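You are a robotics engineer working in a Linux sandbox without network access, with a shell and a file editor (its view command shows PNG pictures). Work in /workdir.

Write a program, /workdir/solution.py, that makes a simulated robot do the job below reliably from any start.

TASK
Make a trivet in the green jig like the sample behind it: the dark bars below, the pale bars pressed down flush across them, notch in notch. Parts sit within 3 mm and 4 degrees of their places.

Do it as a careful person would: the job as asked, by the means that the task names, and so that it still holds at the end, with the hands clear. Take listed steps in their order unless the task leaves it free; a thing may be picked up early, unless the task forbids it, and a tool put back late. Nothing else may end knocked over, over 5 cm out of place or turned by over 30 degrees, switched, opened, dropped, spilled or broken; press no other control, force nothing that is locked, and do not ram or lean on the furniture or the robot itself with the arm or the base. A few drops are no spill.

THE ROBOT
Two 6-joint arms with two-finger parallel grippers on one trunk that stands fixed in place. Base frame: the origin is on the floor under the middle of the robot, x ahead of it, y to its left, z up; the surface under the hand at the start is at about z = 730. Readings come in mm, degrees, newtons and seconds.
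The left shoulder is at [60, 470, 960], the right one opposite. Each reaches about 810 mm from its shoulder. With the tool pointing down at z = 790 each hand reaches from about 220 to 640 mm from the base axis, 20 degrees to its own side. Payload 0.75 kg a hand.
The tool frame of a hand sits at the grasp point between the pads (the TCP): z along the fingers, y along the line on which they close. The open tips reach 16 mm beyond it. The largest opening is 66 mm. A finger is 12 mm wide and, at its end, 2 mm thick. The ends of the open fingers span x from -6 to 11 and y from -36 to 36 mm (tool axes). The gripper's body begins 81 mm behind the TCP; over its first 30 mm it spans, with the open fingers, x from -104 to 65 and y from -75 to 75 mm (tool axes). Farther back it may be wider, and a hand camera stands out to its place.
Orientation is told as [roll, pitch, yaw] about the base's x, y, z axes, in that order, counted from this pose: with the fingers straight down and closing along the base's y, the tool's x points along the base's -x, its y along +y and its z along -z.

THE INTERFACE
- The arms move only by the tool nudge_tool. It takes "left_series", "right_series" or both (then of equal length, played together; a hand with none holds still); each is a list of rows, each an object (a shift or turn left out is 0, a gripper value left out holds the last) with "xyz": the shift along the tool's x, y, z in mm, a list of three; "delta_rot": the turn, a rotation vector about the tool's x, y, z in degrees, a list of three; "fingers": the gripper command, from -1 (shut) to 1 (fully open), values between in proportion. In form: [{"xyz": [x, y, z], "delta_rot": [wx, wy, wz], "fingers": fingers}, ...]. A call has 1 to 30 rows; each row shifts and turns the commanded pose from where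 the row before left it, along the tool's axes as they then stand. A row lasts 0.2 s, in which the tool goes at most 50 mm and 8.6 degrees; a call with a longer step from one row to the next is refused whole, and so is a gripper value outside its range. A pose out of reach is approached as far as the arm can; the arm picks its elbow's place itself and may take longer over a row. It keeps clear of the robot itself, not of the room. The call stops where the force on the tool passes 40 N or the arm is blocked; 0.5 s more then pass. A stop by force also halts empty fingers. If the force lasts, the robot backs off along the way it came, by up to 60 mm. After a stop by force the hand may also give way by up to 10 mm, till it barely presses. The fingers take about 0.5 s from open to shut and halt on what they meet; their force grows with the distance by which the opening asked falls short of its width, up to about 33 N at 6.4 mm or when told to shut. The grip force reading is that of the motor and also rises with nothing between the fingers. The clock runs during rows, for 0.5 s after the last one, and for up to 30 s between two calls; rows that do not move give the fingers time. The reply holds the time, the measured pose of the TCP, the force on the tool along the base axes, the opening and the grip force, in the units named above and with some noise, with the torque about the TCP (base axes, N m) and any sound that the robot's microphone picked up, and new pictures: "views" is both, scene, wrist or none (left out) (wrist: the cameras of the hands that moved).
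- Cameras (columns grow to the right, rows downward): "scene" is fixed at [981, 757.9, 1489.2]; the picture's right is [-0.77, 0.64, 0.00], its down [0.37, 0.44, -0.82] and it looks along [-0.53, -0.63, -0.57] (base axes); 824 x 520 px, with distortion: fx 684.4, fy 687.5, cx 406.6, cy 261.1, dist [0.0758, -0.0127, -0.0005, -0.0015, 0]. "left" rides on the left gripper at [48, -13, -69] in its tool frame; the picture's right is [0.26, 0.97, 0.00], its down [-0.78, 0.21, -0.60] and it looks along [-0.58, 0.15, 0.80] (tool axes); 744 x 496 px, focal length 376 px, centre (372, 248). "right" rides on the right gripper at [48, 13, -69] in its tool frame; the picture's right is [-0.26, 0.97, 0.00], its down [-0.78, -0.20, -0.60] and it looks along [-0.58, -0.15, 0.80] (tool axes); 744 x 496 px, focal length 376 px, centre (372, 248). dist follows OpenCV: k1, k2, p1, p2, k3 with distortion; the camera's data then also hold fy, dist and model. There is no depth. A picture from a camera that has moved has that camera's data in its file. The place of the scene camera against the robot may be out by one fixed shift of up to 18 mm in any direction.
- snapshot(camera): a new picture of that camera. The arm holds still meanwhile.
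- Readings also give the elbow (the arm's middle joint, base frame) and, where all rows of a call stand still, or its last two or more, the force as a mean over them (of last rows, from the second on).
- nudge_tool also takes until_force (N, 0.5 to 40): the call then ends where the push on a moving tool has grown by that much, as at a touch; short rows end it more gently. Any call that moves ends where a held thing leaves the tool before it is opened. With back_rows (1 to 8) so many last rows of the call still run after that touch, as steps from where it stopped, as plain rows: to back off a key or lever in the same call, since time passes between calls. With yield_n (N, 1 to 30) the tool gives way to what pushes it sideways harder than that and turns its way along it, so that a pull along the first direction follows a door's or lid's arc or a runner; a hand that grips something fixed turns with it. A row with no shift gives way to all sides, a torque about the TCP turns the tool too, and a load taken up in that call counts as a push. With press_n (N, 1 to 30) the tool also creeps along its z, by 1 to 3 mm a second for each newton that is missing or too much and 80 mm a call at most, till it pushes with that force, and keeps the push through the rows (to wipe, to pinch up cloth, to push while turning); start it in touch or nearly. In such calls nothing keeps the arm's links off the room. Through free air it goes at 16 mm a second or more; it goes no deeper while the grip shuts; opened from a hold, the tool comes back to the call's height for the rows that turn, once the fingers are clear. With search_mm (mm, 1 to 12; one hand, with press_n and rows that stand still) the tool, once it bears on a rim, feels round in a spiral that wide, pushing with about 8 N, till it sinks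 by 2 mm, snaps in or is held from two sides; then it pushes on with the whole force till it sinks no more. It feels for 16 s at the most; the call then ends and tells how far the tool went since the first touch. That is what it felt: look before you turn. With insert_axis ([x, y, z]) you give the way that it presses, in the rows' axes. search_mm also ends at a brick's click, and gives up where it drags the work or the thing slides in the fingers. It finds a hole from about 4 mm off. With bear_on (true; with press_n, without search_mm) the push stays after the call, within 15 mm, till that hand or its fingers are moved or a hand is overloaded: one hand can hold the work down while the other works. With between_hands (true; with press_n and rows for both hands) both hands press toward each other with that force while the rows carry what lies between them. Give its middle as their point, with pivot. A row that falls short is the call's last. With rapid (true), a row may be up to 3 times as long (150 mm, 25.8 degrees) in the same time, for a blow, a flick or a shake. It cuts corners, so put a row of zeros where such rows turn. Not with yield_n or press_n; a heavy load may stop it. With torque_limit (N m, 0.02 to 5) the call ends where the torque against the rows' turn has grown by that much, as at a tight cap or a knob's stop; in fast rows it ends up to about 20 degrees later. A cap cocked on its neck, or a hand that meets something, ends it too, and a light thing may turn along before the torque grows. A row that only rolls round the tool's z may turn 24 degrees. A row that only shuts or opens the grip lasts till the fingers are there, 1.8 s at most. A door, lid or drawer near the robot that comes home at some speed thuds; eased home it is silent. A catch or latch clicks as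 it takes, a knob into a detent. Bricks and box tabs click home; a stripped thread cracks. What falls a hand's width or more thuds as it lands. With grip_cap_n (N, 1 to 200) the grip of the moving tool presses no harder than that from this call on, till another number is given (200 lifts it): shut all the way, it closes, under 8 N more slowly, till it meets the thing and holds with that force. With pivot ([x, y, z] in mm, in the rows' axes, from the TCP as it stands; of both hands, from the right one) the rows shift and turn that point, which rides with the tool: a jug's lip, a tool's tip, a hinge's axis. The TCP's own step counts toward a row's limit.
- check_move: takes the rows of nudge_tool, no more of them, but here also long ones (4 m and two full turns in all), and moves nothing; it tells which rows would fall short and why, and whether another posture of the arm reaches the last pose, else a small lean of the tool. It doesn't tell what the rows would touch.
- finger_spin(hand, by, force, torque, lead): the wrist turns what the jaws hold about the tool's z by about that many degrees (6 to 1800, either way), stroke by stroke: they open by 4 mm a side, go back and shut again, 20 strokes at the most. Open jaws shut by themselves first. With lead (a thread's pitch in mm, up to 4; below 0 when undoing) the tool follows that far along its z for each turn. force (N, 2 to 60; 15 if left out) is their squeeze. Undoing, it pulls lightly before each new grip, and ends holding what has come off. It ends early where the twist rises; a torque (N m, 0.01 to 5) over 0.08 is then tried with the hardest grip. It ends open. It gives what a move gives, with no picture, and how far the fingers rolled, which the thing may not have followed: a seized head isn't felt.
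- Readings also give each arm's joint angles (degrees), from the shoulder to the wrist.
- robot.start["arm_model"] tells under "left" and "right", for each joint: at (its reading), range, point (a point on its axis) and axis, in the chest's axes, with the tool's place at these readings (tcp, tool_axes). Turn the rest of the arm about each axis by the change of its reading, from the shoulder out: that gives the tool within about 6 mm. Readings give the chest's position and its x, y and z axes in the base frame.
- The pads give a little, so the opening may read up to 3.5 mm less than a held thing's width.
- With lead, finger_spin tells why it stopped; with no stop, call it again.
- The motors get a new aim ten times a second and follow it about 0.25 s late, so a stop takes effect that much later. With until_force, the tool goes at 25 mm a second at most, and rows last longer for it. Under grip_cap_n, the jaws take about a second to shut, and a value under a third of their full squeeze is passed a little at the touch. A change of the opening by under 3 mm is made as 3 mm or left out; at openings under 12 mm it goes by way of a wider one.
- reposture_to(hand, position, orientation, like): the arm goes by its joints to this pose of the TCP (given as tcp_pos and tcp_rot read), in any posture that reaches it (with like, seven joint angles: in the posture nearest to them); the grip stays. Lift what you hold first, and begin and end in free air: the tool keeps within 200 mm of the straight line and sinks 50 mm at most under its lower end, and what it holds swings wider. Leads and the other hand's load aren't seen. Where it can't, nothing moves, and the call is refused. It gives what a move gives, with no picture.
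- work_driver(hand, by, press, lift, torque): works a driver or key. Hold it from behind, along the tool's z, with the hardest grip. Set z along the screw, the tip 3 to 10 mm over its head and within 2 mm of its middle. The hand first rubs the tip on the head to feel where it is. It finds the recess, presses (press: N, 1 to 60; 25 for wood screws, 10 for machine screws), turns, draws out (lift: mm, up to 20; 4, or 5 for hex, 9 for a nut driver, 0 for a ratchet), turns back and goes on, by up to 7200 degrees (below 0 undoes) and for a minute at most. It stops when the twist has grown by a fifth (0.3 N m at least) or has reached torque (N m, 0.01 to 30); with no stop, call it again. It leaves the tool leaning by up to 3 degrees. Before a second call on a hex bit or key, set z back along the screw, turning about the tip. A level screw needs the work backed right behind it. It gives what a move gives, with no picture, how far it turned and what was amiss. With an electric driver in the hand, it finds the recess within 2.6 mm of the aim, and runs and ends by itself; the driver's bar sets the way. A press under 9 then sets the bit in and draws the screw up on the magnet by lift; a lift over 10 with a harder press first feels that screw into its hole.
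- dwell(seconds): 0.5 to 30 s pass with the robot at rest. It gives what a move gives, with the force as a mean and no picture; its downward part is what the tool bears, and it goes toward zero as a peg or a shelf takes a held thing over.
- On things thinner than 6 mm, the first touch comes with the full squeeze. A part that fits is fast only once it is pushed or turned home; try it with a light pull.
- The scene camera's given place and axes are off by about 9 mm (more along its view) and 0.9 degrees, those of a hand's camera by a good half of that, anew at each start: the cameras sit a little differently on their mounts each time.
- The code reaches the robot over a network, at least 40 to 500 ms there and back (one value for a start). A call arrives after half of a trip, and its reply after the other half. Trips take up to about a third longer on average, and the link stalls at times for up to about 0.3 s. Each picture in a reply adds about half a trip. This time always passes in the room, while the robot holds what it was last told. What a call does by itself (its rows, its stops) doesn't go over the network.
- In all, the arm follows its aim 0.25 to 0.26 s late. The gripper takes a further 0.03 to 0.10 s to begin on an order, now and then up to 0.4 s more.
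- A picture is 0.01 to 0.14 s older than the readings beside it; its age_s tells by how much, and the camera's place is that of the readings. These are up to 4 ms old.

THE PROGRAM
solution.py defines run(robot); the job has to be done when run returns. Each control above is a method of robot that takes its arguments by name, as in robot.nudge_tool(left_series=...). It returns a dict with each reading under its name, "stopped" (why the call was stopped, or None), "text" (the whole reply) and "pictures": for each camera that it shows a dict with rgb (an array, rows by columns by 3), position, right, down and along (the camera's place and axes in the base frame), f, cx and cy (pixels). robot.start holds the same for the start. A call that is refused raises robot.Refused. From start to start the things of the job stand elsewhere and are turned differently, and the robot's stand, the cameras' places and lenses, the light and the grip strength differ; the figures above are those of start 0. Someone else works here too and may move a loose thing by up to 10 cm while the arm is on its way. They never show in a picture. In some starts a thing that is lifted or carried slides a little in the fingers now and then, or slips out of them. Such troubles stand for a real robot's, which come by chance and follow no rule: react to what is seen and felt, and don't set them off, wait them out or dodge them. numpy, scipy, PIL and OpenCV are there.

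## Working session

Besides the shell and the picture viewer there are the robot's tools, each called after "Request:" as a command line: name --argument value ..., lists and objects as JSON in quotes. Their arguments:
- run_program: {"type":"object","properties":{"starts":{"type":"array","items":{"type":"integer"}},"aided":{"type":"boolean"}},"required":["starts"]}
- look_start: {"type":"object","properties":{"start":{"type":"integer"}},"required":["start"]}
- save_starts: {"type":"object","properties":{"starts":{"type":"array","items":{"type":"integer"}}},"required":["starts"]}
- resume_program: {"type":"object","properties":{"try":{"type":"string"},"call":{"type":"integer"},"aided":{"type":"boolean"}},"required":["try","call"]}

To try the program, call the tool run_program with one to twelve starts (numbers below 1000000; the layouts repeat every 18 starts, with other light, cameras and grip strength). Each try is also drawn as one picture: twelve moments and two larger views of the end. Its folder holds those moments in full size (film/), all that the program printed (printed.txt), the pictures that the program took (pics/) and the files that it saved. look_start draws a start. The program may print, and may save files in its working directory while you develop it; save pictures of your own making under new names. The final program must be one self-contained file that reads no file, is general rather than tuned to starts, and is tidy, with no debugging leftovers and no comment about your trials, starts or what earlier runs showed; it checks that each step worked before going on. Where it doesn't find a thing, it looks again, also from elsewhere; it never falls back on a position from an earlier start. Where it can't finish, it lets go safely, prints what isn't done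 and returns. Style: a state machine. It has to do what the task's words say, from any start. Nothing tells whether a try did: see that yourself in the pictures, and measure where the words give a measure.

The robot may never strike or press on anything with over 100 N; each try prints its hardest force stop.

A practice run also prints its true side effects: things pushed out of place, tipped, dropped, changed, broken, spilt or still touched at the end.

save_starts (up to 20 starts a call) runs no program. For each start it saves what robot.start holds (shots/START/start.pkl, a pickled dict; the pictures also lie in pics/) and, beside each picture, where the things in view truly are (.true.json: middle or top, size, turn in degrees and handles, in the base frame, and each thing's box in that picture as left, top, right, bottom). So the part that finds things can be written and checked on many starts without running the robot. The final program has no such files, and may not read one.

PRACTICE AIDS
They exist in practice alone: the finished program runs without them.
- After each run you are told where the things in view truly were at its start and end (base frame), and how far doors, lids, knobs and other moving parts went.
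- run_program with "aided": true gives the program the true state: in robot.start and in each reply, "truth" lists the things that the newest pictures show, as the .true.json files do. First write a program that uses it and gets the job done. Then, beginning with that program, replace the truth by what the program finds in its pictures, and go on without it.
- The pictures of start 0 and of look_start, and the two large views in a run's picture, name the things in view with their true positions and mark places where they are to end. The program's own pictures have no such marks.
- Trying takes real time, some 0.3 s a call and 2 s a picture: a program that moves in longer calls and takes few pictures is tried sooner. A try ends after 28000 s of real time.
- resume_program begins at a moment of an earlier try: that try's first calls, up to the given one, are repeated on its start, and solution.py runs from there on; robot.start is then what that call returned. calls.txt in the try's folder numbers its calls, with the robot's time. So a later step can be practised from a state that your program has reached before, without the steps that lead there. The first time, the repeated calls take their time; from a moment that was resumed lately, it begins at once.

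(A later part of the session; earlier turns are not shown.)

```bash
cd /workdir; cat src/g_search.py src/h_plans.py
```

```text
# ---------------------------------------------------------------- finding things

class Plan:
    """A picture laid onto the table, as cells seen from above."""

    CELL = 2.0
    XS, YS = np.arange(100, 940, CELL), np.arange(-620, 620, CELL)

    def __init__(self, world, view):
        self.view, self.eye = view, inverse(world.eye(view))
        self.things = world.things(view)[0]

    def spots(self, height, stride=1):
        cells = np.stack(np.broadcast_arrays(self.XS[::stride, None], self.YS[::stride], TABLE_Z + height), -1)
        points = carry(self.eye, cells)
        return points[..., :2] / np.maximum(points[..., 2:], 1.0)

    def share(self, material, height):
        spots = self.spots(height)
        return likeness(self.view.colours(spots))[..., material] * self.view.shows(spots)

    def expected(self, height):
        """The material that each cell would show if there were only the known things."""
        spots = self.spots(height, 2)
        shown = self.view.shows(spots)
        materials = np.full(shown.shape, HIDDEN)
        materials[shown] = cast_rays(spots[shown], self.things)[0]
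        return np.kron(materials, np.ones((2, 2), int))

    def place(self, row, column):
        return np.array([self.XS[0], self.YS[0]]) + self.CELL * np.array([row, column])

    def rectangles(self, maps, scorer, step):
        """Turns the maps through half a turn and lists (score, place, yaw, kind) at the scores' peaks."""
        rows, columns = np.nonzero(cv2.blur(maps[0], (5, 5)) > 0.4)
        found = []
        for yaw in np.arange(0, np.pi, step) if len(rows) else ():
            axes = turn([0, 0, yaw])[:2, :2]
            turned = np.c_[rows, columns] @ axes
            low, high = turned.min(0) - 20, turned.max(0) + 20
            back = np.c_[axes, axes @ low][::-1][:, [1, 0, 2]]
            size = tuple(int(n) for n in (high - low)[::-1])
            warped = [cv2.warpAffine(m, back, size, flags=cv2.INTER_LINEAR | cv2.WARP_INVERSE_MAP) for m in maps]
            for kind, score in scorer(*warped):
                for row, column in np.argwhere((score > 0.3) & (score == cv2.dilate(score, np.ones((7, 7))))):
                    found.append((score[row, column], self.place(*axes @ (low + [row, column])), yaw, kind))
        return sorted(found, key=lambda item: -item[0])

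    def mean_over(self, cells, length, width, along=0.0, across=0.0):
        size = [int(extent / self.CELL / 2) * 2 + 1 for extent in (width, length)]
        mean = cv2.blur(cells, size, borderType=cv2.BORDER_CONSTANT)
        return np.roll(mean, (-round(along / self.CELL), -round(across / self.CELL)), (0, 1))

    def plates(self):
        def scorer(green):
            inner = self.mean_over(green, *2 * PLATE_HALF)
            yield None, inner - 2 * np.maximum(1.6 * self.mean_over(green, *2.53 * PLATE_HALF) - inner, 0)

        return self.rectangles([self.share(GREEN, PLATE_HEIGHT - 3).astype(np.float32)], scorer, 3 * DEG)

    def bars(self, material, lengths, floor=0.0):
        """Strips of the material as long as a bar, with both ends in view; above the table they may cross others."""
        expected = self.expected(floor + 9)
        ground = np.isin(expected, (TABLE, GREEN, WHITE, DARK, PALE) if floor else (TABLE, GREEN, WHITE))
        seen, unexplained = (cv2.erode(cells.astype(np.float32), np.ones((3, 3)))
                             for cells in (ground, ground & (expected != material)))
        share = sum(self.share(material, floor + height) for height in (3, 9, 15)).astype(np.float32) / 3

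        def scorer(fresh, wood, seen):
            for length in lengths:
                core = self.mean_over(wood, length - 6, 10)
                core -= 2 * np.maximum(0.4 - self.mean_over(fresh, length - 6, 10), 0)
                tips = np.minimum(*(self.mean_over(wood, 14, 10, sign * (length / 2 - 9)) for sign in (-1, 1)))
                ends = np.maximum(*(self.mean_over(1 - seen + fresh, 10, 10, sign * (length / 2 + 9))
                                    for sign in (-1, 1)))
                flanks = sum(self.mean_over(fresh, length, 6, 0, sign * 15) for sign in (-1, 1)) / 2
                yield length, core + 0.3 * (tips - 1) - 0.3 * ends - 0.5 * flanks

        return self.rectangles([share * unexplained, share * seen, seen], scorer, 2.5 * DEG)

    def lattice(self):
        """The place where dark and pale wood are most mixed, and how strongly."""
        dark, pale = (self.share(material, BAR_HEIGHT - 3) for material in (DARK, PALE))
        dark, pale = (self.mean_over(a * (1 - b), 40, 40) for a, b in ((dark, pale), (pale, dark)))
        mixed = self.mean_over(self.mean_over(np.sqrt(np.abs(dark * pale)), 150, 150), 80, 80)
        return self.place(*np.unravel_index(mixed.argmax(), mixed.shape)), mixed.max()


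def find_jig(world, view):
    """Fits the jig to the likeliest green rectangle, both ways round, and keeps the better fit."""
    belief, fits = world.belief, []
    before = belief.saved()
    for _, place, yaw, _ in Plan(world, view).plates()[:1]:
        for angle in (yaw, yaw + np.pi / 2):
            frame = flat_pose(*place, TABLE_Z + PLATE_HEIGHT, (angle + np.pi / 2) % np.pi - np.pi / 2)
            world.put(world.jig, frame, spread([60, 60, 0], [0, 0, 4]))
            world.absorb([view], [world.jig], [GREEN], 30)
            world.absorb([view], [world.jig])
            fits.append((world.agreement([view], world.jig), belief.saved()))
            belief.restore(before)
    agreement, fitted = max(fits, key=lambda fit: fit[0], default=(0, before))
    world.jig.known = agreement > 0.55
    belief.restore(fitted if world.jig.known else before)
    return world.jig.known


def find_sample(world, view):
    """Places the sample trivet, whose bars are not to be taken for loose ones."""
    place, strength = Plan(world, view).lattice()
    if strength > max(0.15, world.sample_strength):
        world.sample_strength = strength
        world.put(world.sample, flat_pose(*place, TABLE_Z), np.zeros(6))


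def wood_at_ends(world, view, bar):
    """How much of a bar's wood shows just inside and just beyond each of its ends; NaN where that is hidden.

    Pale wood may be washed out by glare, which so counts neither for it nor against it."""
    things = world.things(view)[0]
    frame = inverse(world.eye(view)) @ bar.pose
    shares = np.full((2, 2), np.nan)
    for end, beyond in itertools.product((0, 1), (0, 1)):
        offsets = np.arange(4, 20, 2.5) if beyond else -np.arange(2, 12, 1.5)
        points = carry(frame, block((2 * end - 1) * (bar.length / 2 + offsets), (-3, 3), (-6, -2)))
        spots = points[:, :2] / np.maximum(points[:, 2:], 1.0)
        expected = cast_rays(spots, things)[0]
        seen = ~np.isin(expected, (bar.material, BLACK, HIDDEN)) if beyond else expected == bar.material
        spots = spots[seen & view.shows(spots)]
        if len(spots) > 5:
            colours = view.colours(spots[None])
            glare = (0.6 if beyond else 0.4) * (bar.material == PALE) * bleached(colours)
            shares[beyond, end] = np.maximum(likeness(colours)[..., bar.material], glare).mean()
    return shares


def find_bars(world, view):
    """Looks in the picture for the bars not seen yet, which lie on the table the right way up.

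    A bar that is now seen to run on beyond its end was a longer one, and is forgotten."""
    for bar in world.bars:
        if bar.known and bar.lane is None and bar.length < max(LANE_LENGTHS):
            bar.known = not (wood_at_ends(world, view, bar)[1] > 0.7).any()
    for material in (DARK, PALE):
        missing = [bar for bar in world.bars if bar.material == material and not bar.known and bar.last_place is None]
        tried = []
        strips = Plan(world, view).bars(material, {bar.length for bar in missing}) if missing else []
        for score, place, yaw, length in sorted(strips, key=lambda strip: -strip[0] - strip[3] / 1000):
            bar = next((bar for bar in missing if bar.length == length and not bar.known), None)
            taken = any((np.abs(carry(inverse(other.pose), [*place, 0])[:2]) < [other.length / 2, 12]).all()
                        for other in missing if other.known)
            if bar is None or taken or len(tried) > 20 or any(
                    np.linalg.norm(place - other) < 9 and kind == length for other, kind in tried):
                continue
            tried.append((place, length))
            before = world.belief.saved()
            world.put(bar, flat_pose(*place, TABLE_Z + BAR_HEIGHT / 2, yaw), spread([60, 60, 0], [0, 0, 10]))
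            bar.known = not (wood_at_ends(world, view, bar)[1] > 0.85).any()
            if bar.known:
                distance = np.linalg.norm(world.eye(view)[:3, 3] - bar.pose[:3, 3])
                world.absorb([view], [bar], None, 14 * view.focal / distance)
                inside, beyond = wood_at_ends(world, view, bar)
                bar.known = world.agreement([view], bar) > 0.65 and (inside > 0.45).all() and (beyond < 0.4).all()
            if bar.known:
                world.table_points += list(carry(inverse(world.jig.pose) @ bar.pose, bar.ends))
            else:
                world.belief.restore(before)


def ends_fit(world, view, bar):
    """Whether the picture allows that the bar ends where it is believed to."""
    inside, beyond = wood_at_ends(world, view, bar)
    return not ((inside < 0.25).any() or (beyond > 0.7).any())


def looks_the_same(world, view, earlier, bar):
    """Whether a held bar shows its notches just where an earlier picture by the same hand did."""
    line = block(np.arange(-bar.length / 2, bar.length / 2, 0.2), (-3, 0, 3), [4])
    points = carry(inverse(world.eye(view)) @ bar.pose, line)
    spots = points[:, :2] / np.maximum(points[:, 2:], 1.0)
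    shown = view.shows(spots) & (cast_rays(spots, world.things(view)[0])[0] == bar.material)
    shown = shown.reshape(-1, 3).all(1)
    light = np.array([np.log(picture.colours(spots.reshape(-1, 3, 2)).sum(2) + 30).mean(1)
                      for picture in (view, earlier)])
    steps = np.abs(light[:, 4:] - light[:, :-4])[:, shown[4:] & shown[:-4]]
    return steps.size > 200 and steps.max(1).min() > 0.1 and np.corrcoef(steps)[0, 1] > 0.7


def stray_strips(world, view):
    """(bar, pose) for the likeliest place of each missing bar, be it on the table, the jig or other bars."""
    plan, found = Plan(world, view), []
    for bar in (bar for bar in world.bars if not bar.known):
        options = [(0.5, None)]
        for floor in (0, PLATE_HEIGHT, PLATE_HEIGHT + BAR_HEIGHT):
            for score, place, yaw, _ in plan.bars(bar.material, [bar.length], floor)[:20]:
                frame = flat_pose(*place, TABLE_Z + floor + BAR_HEIGHT / 2, yaw)
                line = carry(frame, np.linspace(*bar.ends, 30)) - [0, 0, BAR_HEIGHT / 2]
                if floor == 0 or distances(line, boxes(world)).min() < 8:
                    options.append((score, frame))
        found.append((bar, max(options, key=lambda option: option[0])[1]))
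    return [(bar, frame) for bar, frame in found if frame is not None]


def fit_stray(world, views, bar, frame):
    """Fits a bar that lies anyhow near `frame` to pinned pictures, first its line, then its roll; tells how well."""
    ray = frame[:3, 3] - world.eye(views[0])[:3, 3]
    guesses = [nudged(frame, np.r_[ray * height / ray[2], 0, 0, 0]) @ pose(turn([0, pitch * DEG, 0])) @ rolled(roll)
               for height in (0, 9, -9) for pitch in (0, 8, -8) for roll in (0, np.pi / 2)]
    rolling = np.r_[0, 0, 0, 12 * DEG * frame[:3, 0]][None]
    world.put(bar, frame, spread(4, 4))
    if not world.refit(views, bar, [(guess, rolling) for guess in guesses], 0.3, 0.7):
        return 0.0
    level = bar.value @ rolled(-np.arctan2(bar.value[2, 1], bar.value[2, 2]))
    world.put(bar, level, spread(2, 1.5))
    guesses = [(level @ rolled(roll * DEG), rolling) for roll in range(0, 360, 30)]
    agreement = world.refit(views, bar, guesses, 0.3, 0.92)
    return agreement * (sum(ends_fit(world, view, bar) for view in views) > len(views) / 2)


# ---------------------------------------------------------------- choosing poses

Stance = namedtuple("Stance", "cost turn")
Transfer = namedtuple("Transfer", "cost arm bar grip pick place lane spot")
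Meeting = namedtuple("Meeting", "cost tool face grip")
Gaze = namedtuple("Gaze", "row tilts")

STEEP, OBLIQUE = Gaze(-0.15, (20, 5, -10)), Gaze(-0.36, (-15, 0, 15, -30))
LIFT = 60.0
GRASP_ROOM = 13.0
TILTS = np.array([0, 14, -14, 24, -24, 32, -32, 39]) * DEG
PICK_ROLLS = [(roll * DEG, (roll / 10) ** 2) for roll in (0, 8, -8, 15, -15, 21, -21, 27, -27)]
LEVEL = [(0.0, 0.0)]
PLACE_ROLLS = LEVEL + [(sign * roll * DEG, cost) for roll, cost in ((4, 5), (8, 7.5), (12, 11), (15, 18))
                       for sign in (1, -1)]
RELAY_COST = 4.0
FINGER_POINTS = np.array([corner + share * (upper - corner) for corner, upper in zip(FINGER[:4], FINGER[4:])
                          for share in (0, 0.08, 0.16, 0.3, 0.5)])
HAND_BOXES = [(pose(place=middle), np.array(half)) for middle, half in (
    ((14, 0, -111), (44, 76, 30)), ((-67, 0, -125), (37, 24, 28)), ((3, 0, -57), (30, 52, 24)),
    ((48, 0, -69), (22, 35, 21)), ((0, 0, -9), (15, 32, 25)))]
HAND_POINTS = np.vstack([carry(frame, half * block(*[np.linspace(-1, 1, 5)] * 3)) for frame, half in HAND_BOXES])


def hand_axes(yaw, tilt):
    """Fingers down and closing across `yaw`, then swung toward the camera's side by `tilt`."""
    return turn([0, 0, yaw]) @ turn([0, tilt, 0]) @ np.diag([-1.0, 1.0, -1.0])


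def vantage(arm, target, heading, distance, gaze):
    """(cost, readings) for a clear view of `target` by the hand's camera, facing as near `heading` as it can."""
    ray = arm.camera.value[:3, :3] @ [0, gaze.row, 1]
    options = []
    for yaw, (rank, tilt) in itertools.product(np.arange(0, 360, 20) * DEG, enumerate(gaze.tilts)):
        axes = hand_axes(yaw, tilt * DEG)
        eye = target - distance * axes @ ray / np.linalg.norm(ray)
        tool = pose(axes, eye - axes @ arm.camera.value[:3, 3])
        joints = arm.joints_for(tool)
        if arm.chain.slack(joints) > 6 * DEG and chest_room(carry(tool, HAND_CORNERS)) > 40:
            options.append((1 - np.cos(yaw - heading) + 0.088 * rank ** 2, joints))
    return min(options, key=lambda option: option[0], default=(np.inf, None))


def seat(world, material, lane):
    """The pose of a bar in its place in the jig."""
    shift = (lane - 2) * PITCH
    if material == DARK:
        return world.jig.pose @ flat_pose(0, shift, BAR_HEIGHT / 2)
    return world.jig.pose @ flat_pose(shift, 0, BAR_HEIGHT / 2, np.pi / 2)


def free_lanes(world, bar):
    return [lane for lane, length in enumerate(LANE_LENGTHS) if length == bar.length
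            and not any(other.material == bar.material and other.lane == lane for other in world.bars)]


def is_covered(world, bar):
    """Whether a pale bar in the jig holds this one down. The short bars do not cross one another."""
    return bar.material == DARK and any(other.material == PALE and other.lane is not None
                                        and max(bar.length, other.length) > min(LANE_LENGTHS) for other in world.bars)


def misfit(world, bar, lane):
    """How far the worse end of a bar lies beside its place in the jig, and how far above it."""
    ends = carry(inverse(seat(world, bar.material, lane)) @ bar.pose, bar.ends)
    ends = ends[np.argsort(ends[:, 0])] - bar.ends
    return np.abs(ends[:, :2]).max(), ends[:, 2].max()


def is_wedged(world, bar, lane):
    """Whether a pale bar sticks so deep in this lane that it is to be pressed on, since the others might lift too."""
    lowest = carry(inverse(world.jig.pose) @ bar.pose, bar.ends)[:, 2].min() - BAR_HEIGHT / 2
    return (bar.material == PALE and is_upright(bar.pose) and misfit(world, bar, lane)[0] < 6
            and lowest < (7 if bar.jams < 2 else 4))


def grips(bar, face):
    """(cost, tool in the face's frame) for each way to hold the bar between two notches, cheapest first."""
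    options = []
    for tilt, (tooth, cost) in itertools.product(TILTS, ((-0.5, 0), (0.5, 0.3), (-1.5, 1.5), (1.5, 1.8))):
        outermost = bar.length / 2 - 8 + 3 * abs(tilt)
        offset = np.clip(tooth * PITCH, -outermost, outermost)
        clear_of_holders = abs(offset) < bar.length / 2 - 20
        depth = 11.0 if bar.material == DARK and is_upright(face) and clear_of_holders else 8.0
        axes = hand_axes(0, tilt)
        corners = FINGER @ axes.T
        corners[:, 2] -= corners[:, 2].min() + depth
        tips, roots = corners[:4], corners[4:]
        at_top = tips + (roots - tips) * np.clip(tips[:, 2:] / (tips[:, 2:] - roots[:, 2:]), 0, 1)
        extent = np.r_[tips[:, 0], at_top[:, 0]]
        place = corners[0] - axes @ FINGER[0] + [offset - (extent.min() + extent.max()) / 2, 0, section(face)[1] / 2]
        options.append((cost + (tilt / ((22 if tilt > 0 else 17) * DEG)) ** 2, pose(axes, place)))
    return sorted(options, key=lambda option: option[0])


def swung(held, angle):
    """A pose in the tool frame after it has pivoted between the pads."""
    pad = pose(place=FINGERTIP - [0, 0, 5])
    return pad @ pose(turn([0, angle, 0])) @ inverse(pad) @ held


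def slide(held):
    """Rows of doubt about a pose in the tool frame that may have pivoted and sunk between the pads."""
    return np.vstack([twist_between(held, swung(held, 5 * DEG)), np.diag(spread([1.2, 0.1, 2.5], [0.5, 0.5, 0.3]))])


def pitch_in_hand(face):
    """The angle by which a face frame, given in the tool frame, is off square to the fingers."""
    return np.arctan2(-face[0, 2], -face[2, 2])


def boxes(world, skip=None):
    """(pose, half sizes) of the things on the table."""
    listed = [(raised(world.jig.pose, -PLATE_HEIGHT / 2), np.r_[PLATE_HALF, PLATE_HEIGHT / 2])]
    listed += [(world.jig.pose @ flat_pose(sign * (length / 2 - 1), (lane - 2) * PITCH, 0),
                np.array([6.6, 11.5, HOLDER_HEIGHT])) for lane, length in enumerate(LANE_LENGTHS) for sign in (-1, 1)]
    listed += [(bar.pose, np.array([bar.length, BAR_WIDTH, BAR_HEIGHT]) / 2)
               for bar in world.bars if bar.known and bar.arm is None and bar is not skip]
    if world.sample.known:
        listed += [(world.sample.pose @ flat_pose(0, 0, 0, yaw), np.array([125, 85, BAR_HEIGHT]))
                   for yaw in (0, np.pi / 2)]
    return listed


def distances(points, things):
    """Distance from each point to the nearest box."""
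    frames, halves = (np.array(part) for part in zip(*things))
    local = (points.reshape(-1, 3) - frames[:, None, :3, 3]) @ frames[:, :3, :3]
    return np.linalg.norm(np.maximum(np.abs(local) - halves[:, None], 0), axis=-1).min(0).reshape(points.shape[:-1])


def finger_room(tool, opening, things):
    points = np.vstack([(FINGER_POINTS + [0, opening / 2, 0]) * [1, sign, 1] for sign in (-1, 1)])
    return distances(carry(tool, points), things).min()


def strain(arm, tool, things):
    """A price for how near the arm comes to its limits at this pose and above it; infinite beyond them."""
    joints = arm.joints_for(tool)
    slack = arm.chain.slack(joints)
    if slack < DEG:
        return np.inf
    slack = min(slack, arm.chain.slack(arm.joints_for(raised(tool, LIFT))))
    hand = carry(tool, HAND_CORNERS)
    room = min(chest_room(hand), chest_room(carry(arm.chain.forward(joints), HAND_CORNERS)))
    if slack < DEG or room < 6 or hand[:-1, 2].min() < TABLE_Z + 14 or distances(hand[:-1], things).min() < 8:
        return np.inf
    return max(5 - slack / DEG, 0) * 0.7 + max(14 - room, 0) * 0.3 + 0.05 * abs(joints[5])


def stance(arm, frame, grip, rolls, things, opening=None, limit=np.inf):
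    """The cheapest turn of a face frame at which the arm can take this grip on it, or None."""
    best = None
    for (roll, cost), flip in itertools.product(rolls, (0, np.pi)):
        if cost >= limit:
            break
        turned = flat_pose(0, 0, 0, flip) @ rolled(roll)
        tool = frame @ turned @ grip
        cost += strain(arm, tool, things)
        if cost < limit and opening:
            cost += 3 * max(4 - finger_room(tool, opening, things), 0)
        elif cost < limit and finger_room(raised(tool, 2), BAR_WIDTH + 4, things) == 0:
            cost += 4
        if cost < limit:
            best, limit = Stance(cost, turned), cost
    return best


def transfer(world, arm, bar, source, lane=None, spot=None, limit=np.inf):
    """The cheapest way for one arm to take a bar from `source` to a lane, to a spot or just up; or None."""
    things, best = boxes(world, bar), None
    target, rolls = (spot, LEVEL) if lane is None else (seat(world, bar.material, lane), PLACE_ROLLS)
    opening = section(source)[0] + GRASP_ROOM
    for cost, grip in grips(bar, source):
        cost += 2 * sum(side == arm.side and np.allclose(grip, failed) for side, failed in bar.failed_grips)
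        if target is None:
            in_the_way_of_a_second_hand = max(carry(grip, [20, 0, -100])[0] + 65, 0)
            place = Stance(in_the_way_of_a_second_hand / 10, None)
        else:
            place = stance(arm, target, grip, rolls, things, limit=limit - cost)
        pick = place and stance(arm, face_frame(source), grip, PICK_ROLLS, things, opening, limit - cost - place.cost)
        if pick:
            limit = cost + place.cost + pick.cost
            best = Transfer(limit, arm, bar, grip, pick.turn, place.turn, lane, spot)
    return best


def free_spots(world, bar, arms, height=BAR_HEIGHT):
    """Face frames on bare table for this bar, those that these arms reach best first."""
    hull = ConvexHull(carry(world.jig.pose, world.table_points)[:, :2]).equations
    places = np.stack(np.meshgrid(np.arange(240, 620, 12), np.arange(-336, 337, 12)), -1).reshape(-1, 1, 2)
    shoulders = np.array([arm.chain.shoulder[:2] for arm in arms])
    stretch = np.linalg.norm(places - shoulders, axis=2).max(1)
    things, spots = boxes(world, bar), []
    for yaw in np.arange(0, np.pi, 15 * DEG):
        line = places + np.outer(np.linspace(-0.5, 0.5, 21) * bar.length, [np.cos(yaw), np.sin(yaw)])
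        inside = -(line @ hull[:, :2].T + hull[:, 2]).max((1, 2))
        room = distances(np.concatenate([line, np.full((*line.shape[:2], 1), TABLE_Z + 9)], -1), things).min(1)
        cost = np.maximum(stretch, 540) + 4 * np.maximum(42 - room, 0) + 2 * np.maximum(290 - places[:, 0, 0], 0)
        spots += [(cost[i] + 2 * max(10 - inside[i], 0), places[i, 0], yaw)
                  for i in np.flatnonzero((inside > -10) & (room > 27))]
    chosen = []
    for _, place, yaw in sorted(spots, key=lambda spot: spot[0]):
        if all(np.linalg.norm(place - other) > 30 or abs(np.sin(yaw - angle)) > 0.4 for other, angle in chosen):
            chosen.append((place, yaw))
            yield flat_pose(*place, TABLE_Z + height / 2, yaw)


def relay(world, bar, lane, limit):
    """The cheapest way to lay a bar where the other arm can take it on to its lane, or None."""
    best = None
    for spot in itertools.islice(free_spots(world, bar, world.arms.values()), 14):
        for giver, taker in itertools.permutations(world.arms.values()):
            first = transfer(world, giver, bar, bar.pose, spot=spot, limit=limit - RELAY_COST)
            second = first and transfer(world, taker, bar, spot, lane, limit=limit - RELAY_COST - first.cost)
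            if second:
                limit = RELAY_COST + first.cost + second.cost
                best = first._replace(cost=limit)
    return best


def next_transfer(world, material):
    """The cheapest move that brings a loose bar of this material to, or toward, a free lane; or None.

    Bars that lie the wrong way up or on top of something go first."""
    def cost_of(plan):
        return plan.cost if plan else np.inf

    loose = [bar for bar in world.bars if bar.known and bar.lane is None]
    fallen = [bar for bar in loose if not is_upright(bar.pose) or bar.pose[2, 3] > TABLE_Z + BAR_HEIGHT / 2 + 2]
    best = None
    for bars in (fallen, loose):
        pairs = [(bar, lane) for bar in bars if bar.material == material and is_upright(bar.pose)
                 for lane in free_lanes(world, bar)]
        for (bar, lane), arm in itertools.product(pairs, world.arms.values()):
            best = transfer(world, arm, bar, bar.pose, lane, limit=cost_of(best)) or best
        for bar, lane in pairs:
            if cost_of(best) > RELAY_COST + 1:
                best = relay(world, bar, lane, cost_of(best)) or best
        for bar, arm in itertools.product(() if best else fallen, world.arms.values()):
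            best = transfer(world, arm, bar, bar.pose, limit=cost_of(best)) or best
        if best:
            return best
    return None


def resting_place(world, bar, face, planned):
    """(pose of the bar, pose of the tool) for laying a held bar on the table, at the planned spot if possible.

    Where the bar hangs too steeply for the hand to level it, the table is left to do the rest."""
    arm, things, held = bar.arm, boxes(world), bar.value @ face
    spots = [] if planned is None else [planned]
    spots += itertools.islice(free_spots(world, bar, [arm], section(face)[1]), 60)
    pitch, best, limit = pitch_in_hand(held), None, np.inf
    for share, (rank, spot) in itertools.product((0, 0.3, 0.6, 1), enumerate(spots)):
        cost = 0.04 * rank + share * abs(pitch) / (5 * DEG) + 8 * (spot is not planned)
        grip = inverse(swung(held, -share * pitch))
        place = stance(arm, spot, grip, LEVEL, things, section(face)[0] + GRASP_ROOM, limit - cost)
        if place:
            best, limit = (spot @ place.turn @ inverse(face), spot @ place.turn @ grip), cost + place.cost
    return best or straight_down(bar, things)


def straight_down(bar, things):
    """(pose of the bar, pose of the tool) where a held bar, lowered as it hangs, first meets something."""
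    points = np.vstack([carry(bar.pose, np.linspace(*bar.ends, 20)), carry(bar.arm.tool, HAND_CORNERS)])
    drop = 0.0
    while min(distances(points - [0, 0, drop], things).min(), points[:, 2].min() - drop - TABLE_Z) > BAR_HEIGHT / 2:
        drop += 1.0
    return raised(bar.pose, -drop), raised(bar.arm.tool, -drop)


def meeting(world, bar, face, taker):
    """The cheapest way to pass a held bar to the other hand a quarter turn nearer to upright, or None."""
    giver, things, best = bar.arm, boxes(world), None
    for quarter, flip in itertools.product((np.pi / 2, -np.pi / 2), (0, np.pi)):
        new_face = face @ rolled(quarter) @ flat_pose(0, 0, 0, flip)
        for price, grip in grips(bar, new_face) if new_face[2, 2] > face[2, 2] + 0.5 else ():
            apart = bar.value @ new_face @ grip
            room = min(distances(carry(frame, HAND_POINTS), HAND_BOXES).min() for frame in (apart, inverse(apart)))
            price += 0.3 * max(35 - room, 0)
            for x, yaw in itertools.product((380, 440), np.arange(0, 360, 30) * DEG):
                tool = flat_pose(x, 0, TABLE_Z + 160, yaw) @ rolled(-quarter / 2) @ inverse(bar.value @ face)
                leaning = min(-arm.outward * frame[1, 2] for arm, frame in ((giver, tool), (taker, tool @ apart)))
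                cost = price + 1 - leaning
                if room > 12 and leaning > 0.4 and (best is None or cost < best.cost):
                    cost += strain(giver, tool, things) + strain(taker, tool @ apart, things)
                    cost += strain(taker, backed(tool @ apart, 80), things)
                    if cost < (best.cost if best else np.inf):
                        best = Meeting(cost, tool, new_face, grip)
    return best


def pressing_pose(world, place, first):
    """(arm, tool, point of its shut fingertips) for pressing on a place with the least lean, or None."""
    things, options = boxes(world), []
    tips = np.vstack([FINGER[:4], FINGER[:4] * [1, -1, 1]])
    for arm, lean in itertools.product(world.arms.values(), np.array([0, 10, 18, 25, 31, 37, 43]) * DEG):
        outward = np.arctan2(*(place - arm.chain.shoulder)[1::-1])
        for yaw, price in ((yaw_of(-arm.tool), 0.0), (outward, 0.5)):
            axes = hand_axes(outward, -lean) @ turn([0, 0, outward - yaw])
            heights = tips @ axes[2]
            point = tips[heights < heights.min() + 0.5].mean(0)
            tool = pose(axes, place - axes @ point)
            cost = price + (lean / (20 * DEG)) ** 2 + 2.5 * (arm is not first) + strain(arm, tool, things)
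            options.append((cost, (arm, tool, point)))
    cost, best = min(options, key=lambda option: option[0])
    return best if np.isfinite(cost) else None
```

```bash
cd /workdir; sed -n 1,300p src/i_job.py
```

```text
# ---------------------------------------------------------------- the job

State = enum.Enum("State", "SURVEY SEARCH CHOOSE APPROACH GRASP CARRY HAND_OVER LAY_DOWN INSERT PUSH_IN RELEASE "
                           "INSPECT STRAIGHTEN PRESS VERIFY RECOVER FINISH DONE")


class Job:
    """The state machine: each state is the method of that name, which returns the next state."""

    # Views of the table: place from the jig's middle (ahead, outward), the hand's heading and its distance.
    SIGHTS = ((0, 0, -40, 380), (60, 230, 0, 340), (0, 60, 180, 280), (-150, 200, 180, 330),
              (-170, 220, -90, 330), (-170, 90, -90, 330), (50, 220, -90, 350), (50, 300, 180, 350),
              (-60, 330, -45, 360), (140, 180, -30, 330), (-170, -40, -135, 350))
    # Doubts about a bar's pose: none, nudged on the table, steady in the fingers, in its lane.
    UNMOVED = np.zeros(6)
    NUDGED = spread([3, 3, 0], [0, 0, 2])
    STEADY = spread([0.1, 0, 0.1], [0.1, 0.1, 0])
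    SEATED = spread([0.5, 0.5, 3], [1, 1, 0.5])
    # Aims for a bar that is going in, in the order of trying: mm away from the shoulder, as the arm gives that way.
    AIMS = (-0.6, -2.0, 0.8, -3.3)
    # The share of its outline that a bar in its lane has to show: as it is let go, and among the other bars.
    CLEAR_ALONE, CLEAR_AMONG = {DARK: 0.55, PALE: 0.72}, {DARK: 0.3, PALE: 0.8}
    # How many choices of a bar and setbacks there may be in all before the job is given up.
    PATIENCE = 55

    def __init__(self, robot):
        self.world = World(robot)
        self.plan = self.arm = self.bar = self.gripped_face = self.clear_look = None
        self.effort = self.attempts = self.reviews = 0
        self.faults = []

    def run(self):
        state = State.SURVEY
        while state is not State.DONE:
            try:
                state = getattr(self, state.name.lower())()
            except Stopped as reason:
                print("Setback in %s: %s" % (state.name, reason))
                self.effort += 1
                state = State.RECOVER if self.effort < self.PATIENCE + 15 else State.DONE
        for bar in self.world.bars:
            if bar.lane is None or bar in self.faults:
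                print("Not done: the %s is not in its place." % bar.name)

    # Moving and looking.

    def other(self, arm):
        return next(other for other in self.world.arms.values() if other is not arm)

    def take_up(self, arm):
        """Makes this the working arm and parks any other out of its way."""
        for other in self.world.arms.values():
            tool = pose(hand_axes(-0.3 * other.outward, 0), (290, 440 * other.outward, 960))
            if other is not arm and np.linalg.norm(other.tool[:3, 3] - tool[:3, 3]) > 40:
                self.lift(other)
                other.move(tool, opening=FULL_OPENING)
        self.arm = arm

    @staticmethod
    def lift(arm, height=LIFT, **options):
        """Raises the hand straight up until it and its load are this far above the finished trivet."""
        rise = TABLE_Z + PLATE_HEIGHT + BAR_HEIGHT + height - carry(arm.tool, arm.extremes())[:, 2].min()
        if rise > 8 or options:
            tool = raised(arm.tool, max(rise, 0))
            joints = arm.joints_for(tool)
            if joints is None:
                joints = arm.reaching(arm.joints, FINGERTIP, carry(tool, FINGERTIP), [0, 1, 2])
            arm.drive(joints, pace=20, learn=False, **options)

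    def look_at(self, arms, place, heading, distance, gaze=STEEP):
        """A picture of a place by one of these hands, facing about along `heading`; None if out of reach."""
        _, joints, arm = min(((*vantage(arm, place, heading, distance, gaze), arm) for arm in arms),
                             key=lambda option: option[0] + 0.25 * (option[2] is not self.arm))
        if joints is None:
            return None
        self.take_up(arm)
        self.lift(arm)
        arm.drive(joints, opening=FULL_OPENING, look=True)
        return arm.view

    def sight(self, arm, ahead, outward, heading, distance):
        place = carry(self.world.jig.pose, [ahead, outward * arm.outward, 0])
        return self.look_at([arm], place, heading * arm.outward * DEG, distance)

    def miss(self, goal, point):
        return carry(self.arm.tool, point) - carry(goal, point)

    def descend(self, goal, point, heights, tolerance, **options):
        """Steps down to these heights over the goal and lines up at the last of them."""
        for height in heights:
            self.arm.creep(point, carry(raised(goal, height), point), **options)
        self.line_up(goal, point, heights[-1], tolerance)

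    def line_up(self, goal, point, height, tolerance, tries=4):
        for _ in range(tries):
            miss = self.miss(goal, point)
            if np.linalg.norm(miss[:2]) < tolerance and miss[2] < height + 2:
                return
            self.arm.creep(point, carry(raised(goal, min(height, miss[2])), point))

    # Finding things.

    def missing(self):
        return [bar for bar in self.world.bars if not bar.known]

    def jig_views(self):
        self.take_up(None)
        yield self.world.overview()
        for arm, ahead, outward in itertools.product(self.world.arms.values(), (480, 380), (0, 150)):
            yield self.look_at([arm], np.array([ahead, outward * arm.outward, TABLE_Z]), -0.7 * arm.outward, 420)

    def survey(self):
        """Finds the jig, the sample and the bars, and learns each arm's errors on the way."""
        world = self.world
        for view in filter(None, self.jig_views()):
            if find_jig(world, view):
                find_sample(world, view)
                break
        else:
            print("The jig was not found.")
            return State.FINISH
        for side in SIDES[::-1]:
            arm = world.arms[side]
            for number, view in enumerate(filter(None, (self.sight(arm, *sight) for sight in self.SIGHTS[:4]))):
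                if number == 0:
                    world.absorb([view], [arm], None, 50)
                world.register(view)
                find_sample(world, view)
                find_bars(world, view)
                world.absorb([view])
        return State.CHOOSE

    def search_views(self):
        """Pictures of where the missing bars last were, then of the whole table, then of each part of it."""
        for bar, heading in itertools.product(self.missing(), np.array([0, 180, 90, -90]) * DEG):
            if bar.last_place is not None and not bar.known:
                yield self.look_at(self.world.arms.values(), bar.last_place, heading, 360)
        self.take_up(None)
        yield self.world.overview()
        for side in SIDES[::1 if self.missing()[0].material == DARK else -1]:
            for sight in self.SIGHTS[4:] + self.SIGHTS[:4]:
                yield self.sight(self.world.arms[side], *sight)

    def search(self):
        """Looks for the missing bars, which may have been moved or may have fallen."""
        world, tried = self.world, []
        for view in filter(None, self.search_views()):
            world.absorb([view])
            find_bars(world, view)
            world.pin(view)
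            for bar, frame in stray_strips(world, view):
                if sum(other is bar and np.linalg.norm(place - frame[:2, 3]) < 25 for other, place in tried) < 2:
                    tried.append((bar, frame[:2, 3]))
                    bar.known = self.examine(bar, frame, view)
                    if bar.known and self.settle(bar):
                        self.bar = bar
                        return self.way_home()
            if not self.missing():
                break
        for bar in self.missing():
            bar.searches += 1
        return State.CHOOSE

    def examine(self, bar, frame, first):
        """Looks at a strip of wood from more sides, to learn whether it is the bar and which way up it lies."""
        world, views = self.world, [first]
        for heading in yaw_of(frame) + np.array([90, -90, 130, -50]) * DEG:
            world.put(bar, frame, np.zeros(6))
            view = self.look_at(world.arms.values(), frame[:3, 3], heading, 280, OBLIQUE)
            if view is None:
                break
            world.absorb([view], [self.arm, world.jig] + [other for other in world.bars if other is not bar])
            world.pin(view)
            views.append(view)
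            if len(views) > 2:
                agreement = fit_stray(world, views, bar, frame)
                if agreement > 0.9 - 0.05 * len(views) or agreement < 0.45:
                    return agreement > 0.45
        return False

    def settle(self, bar):
        """Takes a bar that was found near the table to lie flat on it; tells whether it has fallen into a lane."""
        world, face = self.world, face_frame(bar.pose)
        level = TABLE_Z + section(bar.pose)[1] / 2
        if np.abs(carry(face, bar.ends)[:, 2] - level).max() < 4 and face[2, 2] > np.cos(15 * DEG):
            flat = flat_pose(*face[:2, 3], level, yaw_of(face))
            world.put(bar, flat @ inverse(quarter_turn(bar.pose)), self.NUDGED)
            world.absorb([self.arm.view])
        if bar.material == DARK or self.next_material() == PALE:
            standing = bar.pose[2, 2] > np.cos(15 * DEG) and not bar.jams
            for lane in free_lanes(world, bar):
                beside, above = misfit(world, bar, lane)
                if is_wedged(world, bar, lane) or standing and beside < 2.5 and above < self.rim(bar) - 2:
                    bar.lane = lane
        return bar.lane is not None

    # Taking a bar.

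    def next_material(self):
        return next((bar.material for bar in self.world.bars if bar.lane is None), None)

    def choose(self):
        """Picks the next bar to move; the dark ones all go in before the first pale one."""
        self.effort += 1
        if self.next_material() is None:
            return State.VERIFY
        if self.effort > self.PATIENCE:
            return State.FINISH
        searches = min((bar.searches for bar in self.missing()), default=np.inf)
        self.plan = next_transfer(self.world, self.next_material()) if searches else None
        if self.plan is None:
            return State.SEARCH if searches < 3 else State.FINISH
        self.bar, self.attempts = self.plan.bar, 0
        return State.APPROACH

    def pick_goal(self):
        return face_frame(self.bar.pose) @ self.plan.pick @ self.plan.grip

    def still_there(self, widths):
        world, view, bar = self.world, self.arm.view, self.bar
        agreement = world.follow(view, bar, widths)
        return agreement > 0.8 and bar.last_place is not None or agreement > 0 and ends_fit(world, view, bar)

    def approach(self):
        """Comes over the bar and makes sure that it still lies there."""
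        arm, bar = self.plan.arm, self.bar
        self.take_up(arm)
        self.lift(arm)
        arm.move(raised(self.pick_goal(), 85), opening=50, look=True)
        if self.still_there((self.NUDGED, 3 * self.NUDGED)):
            arm.hover(self.pick_goal(), FINGERTIP, 32, look=True)
            if self.still_there((self.UNMOVED, self.NUDGED)):
                return State.GRASP
        bar.failed_grips.append((arm.side, self.plan.grip))
        bar.lose()
        return State.CHOOSE

    def close_on(self, arm, face, skew):
        """Shuts the fingers on the bar, up to `skew` degrees off this face, and takes it to sit square in them."""
        bar = self.bar
        arm.grip(0)
        if not -3.5 < arm.opening + 1 - section(face)[0] < 3 + skew / 4:
            raise Stopped("the fingers did not close on the bar")
        held = inverse(arm.tool) @ bar.pose @ face
        square = pose(turn([0, np.pi + pitch_in_hand(held), 0]), held[:3, 3] * [1, 0, 1])
        doubt = spread([0.7, 0.4, 1 + skew / 10], [1.5 + skew / 4, 1 + skew / 10, 0.7])
        self.gripped_face, self.clear_look, bar.jams = face, None, 0
        self.world.put(bar, square @ inverse(face), doubt, arm)

    def grasp(self):
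        arm, bar, goal = self.arm, self.bar, self.pick_goal()
        self.descend(goal, FINGERTIP, [17], 2.5, opening=section(bar.pose)[0] + GRASP_ROOM)
        self.descend(goal, FINGERTIP, [6, 0], 1.4)
        if self.miss(goal, FINGERTIP)[2] > 3.5:
            raise Stopped("the fingers did not get down beside the bar")
        face = quarter_turn(bar.pose) @ flat_pose(0, 0, 0, np.pi * (self.plan.pick[0, 0] < 0))
        self.close_on(arm, face, abs(self.plan.pick[2, 1]) / DEG)
        arm.move(raised(arm.tool, LIFT), pace=20, look=True)
        return State.CARRY

    # With a bar in the hand.

    def watch_load(self):
        """Finds how the bar now sits in the fingers; false if the picture does not show it."""
        world, view, bar = self.world, self.arm.view, self.bar
        if self.arm.opening < 9:
            raise Stopped("the bar has slipped out")
        held, steady = bar.value, self.clear_look and looks_the_same(world, view, self.clear_look, bar)
        agreement = world.follow(view, bar, [self.STEADY, slide(held)] + [3 * slide(held)] * (not steady))
        if agreement < 0.7 and not steady:
            guesses = [pose(place=(0, 0, sunk)) @ swung(held, angle)
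                       for angle in np.arange(-90, 91, 10) * DEG for sunk in (0, 7)]
            agreement = world.refit([view], bar, [(guess, slide(guess)) for guess in guesses],
                                    max(agreement + 0.15, 0.7), 0.9) or agreement
        if agreement > 0.75:
            self.clear_look = view
        return agreement > 0

    def place_goal(self):
        target = seat(self.world, self.bar.material, self.plan.lane)
        return target @ self.plan.place @ inverse(self.bar.value @ self.gripped_face)

    def fit_to_insert(self):
        """Whether the bar, as it is seen to sit in the fingers, can go into its lane."""
        if not self.watch_load() or self.plan.lane is None:
            return False
        things, goal = boxes(self.world), self.place_goal()
        grip_depth = BAR_HEIGHT / 2 - carry(inverse(self.bar.value), FINGERTIP)[2]
        return (self.arm.chain.slack(self.arm.joints_for(goal)) > -DEG and 2 < grip_depth < BAR_HEIGHT + 1
                and finger_room(raised(goal, 4.5), BAR_WIDTH + 4, things) > 0
                and distances(carry(goal, HAND_CORNERS[:-1]), things).min() > 3)

    def carry(self):
        """Takes the bar over its lane, unless it has to be turned over or gripped anew first."""
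        fit = self.fit_to_insert()
        if self.attempts > 3 or self.effort > self.PATIENCE:
            return State.LAY_DOWN
        if not is_upright(self.gripped_face):
            return State.HAND_OVER
```

```bash
cd /workdir; sed -n 300,580p src/i_job.py
```

```text
            return State.HAND_OVER
        if not fit:
            if self.plan.lane is not None:
                self.bar.failed_grips.append((self.arm.side, self.plan.grip))
            return State.LAY_DOWN
        self.arm.move(raised(self.place_goal(), LIFT), look=True)
        return State.INSERT

    def hand_over(self):
        """Turns the bar by a quarter: the other hand takes it at right angles to this one."""
        world, bar, giver, taker = self.world, self.bar, self.arm, self.other(self.arm)
        chosen = meeting(world, bar, self.gripped_face, taker)
        if chosen is None:
            return State.LAY_DOWN
        self.lift(giver, 80)
        giver.move(chosen.tool, look=True)
        before = bar.value
        if not self.watch_load() or np.abs(carry(bar.value, bar.ends) - carry(before, bar.ends)).max() > 12:
            raise Stopped("the bar has moved in the fingers")
        try:
            for distance in (80, 32):
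                taker.move(backed(bar.pose @ chosen.face @ chosen.grip, distance), opening=40, look=True)
                if not world.follow(taker.view, bar, (self.STEADY, slide(bar.value))):
                    raise Stopped("the other hand does not see the bar")
            for distance in (14, 4, 0):
                taker.creep(FINGERTIP, carry(backed(bar.pose @ chosen.face @ chosen.grip, distance), FINGERTIP))
            self.close_on(taker, chosen.face, 6)
        finally:
            holder, idle = bar.arm, self.other(bar.arm)
            self.arm = holder
            idle.grip(40)
            idle.move(backed(idle.tool, 70), pace=15)
            self.take_up(holder)
        taker.send([], look=True)
        return State.CARRY

    def lay_down(self):
        """Lays the bar on bare table, for the other arm or for a new grip."""
        arm, bar = self.arm, self.bar
        rest, goal = resting_place(self.world, bar, self.gripped_face, self.plan.spot)
        self.plan = self.plan._replace(lane=None, spot=rest)
        self.lift(arm, 35)
        hanging = max(TABLE_Z - carry(goal, arm.extremes())[:, 2].min(), 0)
        arm.move(raised(goal, LIFT + hanging), look=True)
        self.watch_load()
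        arm.hover(goal, FINGERTIP, 16, pace=12)
        for height in (6, 0):
            arm.creep(FINGERTIP, carry(raised(goal, height), FINGERTIP), learn=height > 0)
        arm.push(arm.reading_for(goal), FINGERTIP, 3)
        return State.RELEASE

    @staticmethod
    def rim(bar):
        """The height over its place at which a bar first meets the holders or the dark bars."""
        return HOLDER_HEIGHT if bar.material == DARK else BAR_HEIGHT

    def heights_left(self):
        """How far above its place the held bar still is at each of its outer notches."""
        goal, bar = self.place_goal(), self.bar
        return np.array([self.miss(goal, carry(bar.value, [along, 0, 0]))[2]
                         for along in notch_places(bar.length)[[0, -1]]])

    def engaged(self):
        """Whether the held bar is so far in that lifting it might pull the trivet apart."""
        beside = np.linalg.norm(self.miss(self.place_goal(), self.bar.value[:3, 3])[:2])
        return beside < 5 and self.heights_left().min() < 6.5 and self.heights_left().mean() < 8

    def aimed(self, shift):
        goal = self.place_goal()
        outward = np.r_[(goal[:3, 3] - self.arm.chain.shoulder)[:2], 0, 0, 0, 0]
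        return nudged(goal, shift * outward / np.linalg.norm(outward))

    def insert(self):
        """Lines the bar up by eye just above its lane and lowers it past the rim."""
        arm, bar, rim = self.arm, self.bar, self.rim(self.bar)
        for height in (28, 15, None):
            if not self.fit_to_insert() or not height and np.ptp(self.heights_left()) > 10:
                raise Stopped("the bar has moved in the fingers")
            if height:
                arm.hover(raised(self.place_goal(), rim / 2), bar.value[:3, 3], rim / 2 + height, look=True)
        goal, middle = self.aimed(self.AIMS[0]), bar.value[:3, 3]
        self.descend(goal, middle, [rim + 9, rim + 3.5], 1.0)
        arm.creep(middle, carry(raised(goal, rim - 5), middle), learn=False)
        if self.heights_left().mean() > rim - 2.5:
            arm.push(arm.reading_for(raised(goal, rim - 3)), middle, 4)
        if self.heights_left().mean() > rim - 2:
            raise Stopped("the bar rests on the rim")
        return State.PUSH_IN

    def push_in(self):
        """Pushes the bar in. Where it hangs in the mouths of the notches, it is eased off and aimed a little aside."""
        arm, middle, mouth = self.arm, self.bar.value[:3, 3], BAR_HEIGHT / 2
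        for number, goal in enumerate(map(self.aimed, self.AIMS)):
            if number:
                arm.creep(middle, carry(raised(goal, mouth + 4), middle), learn=False)
            if self.heights_left().mean() > mouth:
                self.line_up(goal, middle, mouth + 4, 1.0, tries=2)
                arm.creep(middle, carry(raised(goal, mouth - 3), middle), learn=False)
            if 2 < self.heights_left().mean() < mouth + 3:
                arm.push(arm.reading_for(goal), middle, 5)
            if np.abs(self.heights_left() - mouth).max() > 2.5:
                break
        if 2 < self.heights_left().mean() < mouth + 3:
            arm.push(arm.reading_for(goal), middle, 10)
        if not self.engaged():
            raise Stopped("the bar did not go down")
        return State.RELEASE

    def release(self):
        world, arm, bar = self.world, self.arm, self.bar
        width = arm.opening
        if width < 9:
            raise Stopped("the bar has slipped out")
        with contextlib.suppress(Stopped):
            arm.push(arm.joints, FINGERTIP, 0)
        arm.grip(width + GRASP_ROOM)
        if arm.opening < width + 7:
            arm.grip(width + GRASP_ROOM + 4)
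        bar.lane = self.plan.lane
        if bar.lane is None:
            world.put(bar, self.plan.spot, self.NUDGED)
        else:
            world.put(bar, seat(world, bar.material, bar.lane), self.SEATED)
        self.lift(arm, 15)
        self.lift(arm, 65, opening=FULL_OPENING, look=True)
        return State.INSPECT

    # With the bar let go.

    def inspect(self):
        """Sees whether the bar lies as it should now that the fingers are off it."""
        world, view, bar = self.world, self.arm.view, self.bar
        if bar.lane is None:
            if self.attempts or world.follow(view, bar, (self.UNMOVED, 2 * self.NUDGED)) < 0.6:
                bar.lose()
            return State.VERIFY if self.attempts > 1 else State.CHOOSE
        guesses = [(bar.value, self.UNMOVED), (bar.value, spread(3, 2))]
        guesses += [(raised(bar.value, 5) @ rolled(roll * DEG), spread(2, 3)) for roll in (15, -15, 30, -30)]
        seen = world.refit([view], bar, guesses, self.CLEAR_ALONE[bar.material], 0.85, 0.08)
        if seen and (misfit(world, bar, bar.lane)[0] < 2.8 or is_wedged(world, bar, bar.lane)):
            return self.way_home()
        bar.lose()
        return State.CHOOSE

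    def way_home(self):
        askew = self.bar.pose[2, 2] < np.cos(14 * DEG)
        return State.STRAIGHTEN if askew and self.bar.jams < 2 else State.PRESS

    def straighten(self):
        """Rights a bar that is stuck askew in its lane by shutting the fingers on it there."""
        world, bar = self.world, self.bar
        bar.jams += 1
        home = seat(world, bar.material, bar.lane)
        plans = [transfer(world, arm, bar, home, bar.lane) for arm in world.arms.values()]
        self.plan = min(filter(None, plans), key=lambda plan: plan.cost, default=None)
        if self.plan is None:
            return State.PRESS
        arm, goal = self.plan.arm, home @ self.plan.place @ self.plan.grip
        self.take_up(arm)
        self.lift(arm)
        arm.move(raised(goal, LIFT), opening=50, look=True)
        world.absorb([arm.view])
        arm.hover(goal, FINGERTIP, 32)
        self.descend(goal, FINGERTIP, [22], 2, opening=BAR_HEIGHT + GRASP_ROOM)
        self.descend(goal, FINGERTIP, [10, 4], 1.4)
        arm.grip(0)
        arm.push(arm.reading_for(goal), FINGERTIP, 5)
        return State.RELEASE

    def press(self):
        """Presses the bar home with the shut fingertips and feels whether it lies flush at both ends.

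        If it stands a little proud, it is pressed harder and all along, from its lower end on."""
        world, bar = self.world, self.bar
        home = seat(world, bar.material, bar.lane)
        tooth = min(1.5 * PITCH, bar.length / 2 - 8)
        offsets = notch_places(bar.length) if bar.material == PALE else (-tooth, tooth)
        places = sorted(carry(home, block(offsets, [0], [BAR_HEIGHT / 2])),
                        key=lambda place: np.linalg.norm(place - self.arm.chain.shoulder))
        ends = places[0], places[-1]
        heights = self.press_along(ends, 17)
        if heights and max(heights) > 1.5 and min(heights) < 7:
            heights = self.press_along(places if heights[0] < heights[1] else places[::-1], 24)
            heights = heights and self.press_along(ends, 17)
        self.lift(self.arm)
        if heights and max(heights) < 3.5:
            bar.jams = 0
            world.put(bar, home, self.SEATED)
        else:
            bar.jams += 1
            bar.lose()
        return State.CHOOSE

    def press_along(self, places, force):
        """How far above each place the fingertips stay; None as soon as they feel that the bar is not in its lane."""
        heights = []
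        for place in places:
            heights.append(self.press_on(place, force))
            if not -4 < heights[-1] < 12:
                return None
        return heights

    def press_on(self, place, force):
        """Presses on a place, if a hand reaches it, and tells how far above it the fingertips stayed."""
        way = pressing_pose(self.world, place, self.arm)
        if way is None:
            return 0.0
        arm, goal, point = way
        turning = np.linalg.norm(twist_between(arm.tool, goal)[3:])
        if arm is not self.arm or arm.opening > 5 or turning > 0.3:
            self.take_up(arm)
            self.lift(arm)
            arm.move(raised(goal, 45), opening=0, look=True)
            self.world.absorb([arm.view])
        arm.hover(goal, point, 20)
        self.descend(goal, point, [11], 2)
        height = self.miss(goal, point)[2]
        if height < 16:
            with contextlib.suppress(Stopped):
                arm.push(arm.reading_for(goal), point, force)
            height = self.miss(goal, point)[2]
        arm.move(raised(goal, 22), learn=False)
        return height

    def verify(self):
        """Looks over the bars in the jig from both sides; those that do not lie right are to be looked at anew."""
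        world = self.world
        seen = {bar: 0.0 for bar in world.bars if bar.lane is not None}
        for bar in seen:
            world.put(bar, seat(world, bar.material, bar.lane), self.SEATED)
        for arm in (self.arm, self.other(self.arm)):
            for view in filter(None, (self.sight(arm, 0, 0, heading, 260) for heading in (-135, -45))):
                world.register(view)
                seen = {bar: max(share, world.agreement([view], bar)) for bar, share in seen.items()}
        self.faults = []
        for bar, share in seen.items():
            beside, above = misfit(world, bar, bar.lane)
            if share < self.CLEAR_AMONG[bar.material] or beside > 2.5 or above > 2.5 + 2 * is_covered(world, bar):
                self.faults.append(bar)
        free = [bar for bar in self.faults if not is_covered(world, bar)]
        self.reviews += self.next_material() is None
        if self.reviews > 2 or len(self.faults) - len(free) > 3:
            return State.FINISH
        for bar in free:
            bar.lose()
        return State.FINISH if self.next_material() is None else State.CHOOSE

    def recover(self):
        """Gets the hand clear after a setback and goes on from what it now holds."""
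        arm, bar = self.arm, self.bar
        if arm is None:
            return State.SURVEY if bar is None else State.CHOOSE
        if bar and bar.arm and arm.opening > 9:
            if self.plan.lane is not None and self.engaged():
                return State.RELEASE
            self.attempts += 1
            if self.attempts > 7:
                self.plan = self.plan._replace(lane=None, spot=bar.pose)
                return State.RELEASE
            self.lift(arm, 45, look=True)
            return State.CARRY
        if self.plan and bar.known and bar.lane is None:
            if bar.arm is None:
                bar.failed_grips.append((arm.side, self.plan.grip))
            bar.lose()
        self.plan = None
        if arm.opening > 5:
            arm.grip(min(max(arm.opening + 8, BAR_WIDTH + GRASP_ROOM), FULL_OPENING))
        self.lift(arm)
        if bar is None:
            return State.SURVEY
        return State.CHOOSE if bar.lane is None else State.PRESS

    def finish(self):
        self.take_up(None)
        return State.DONE


def run(robot):
    Job(robot).run()
```

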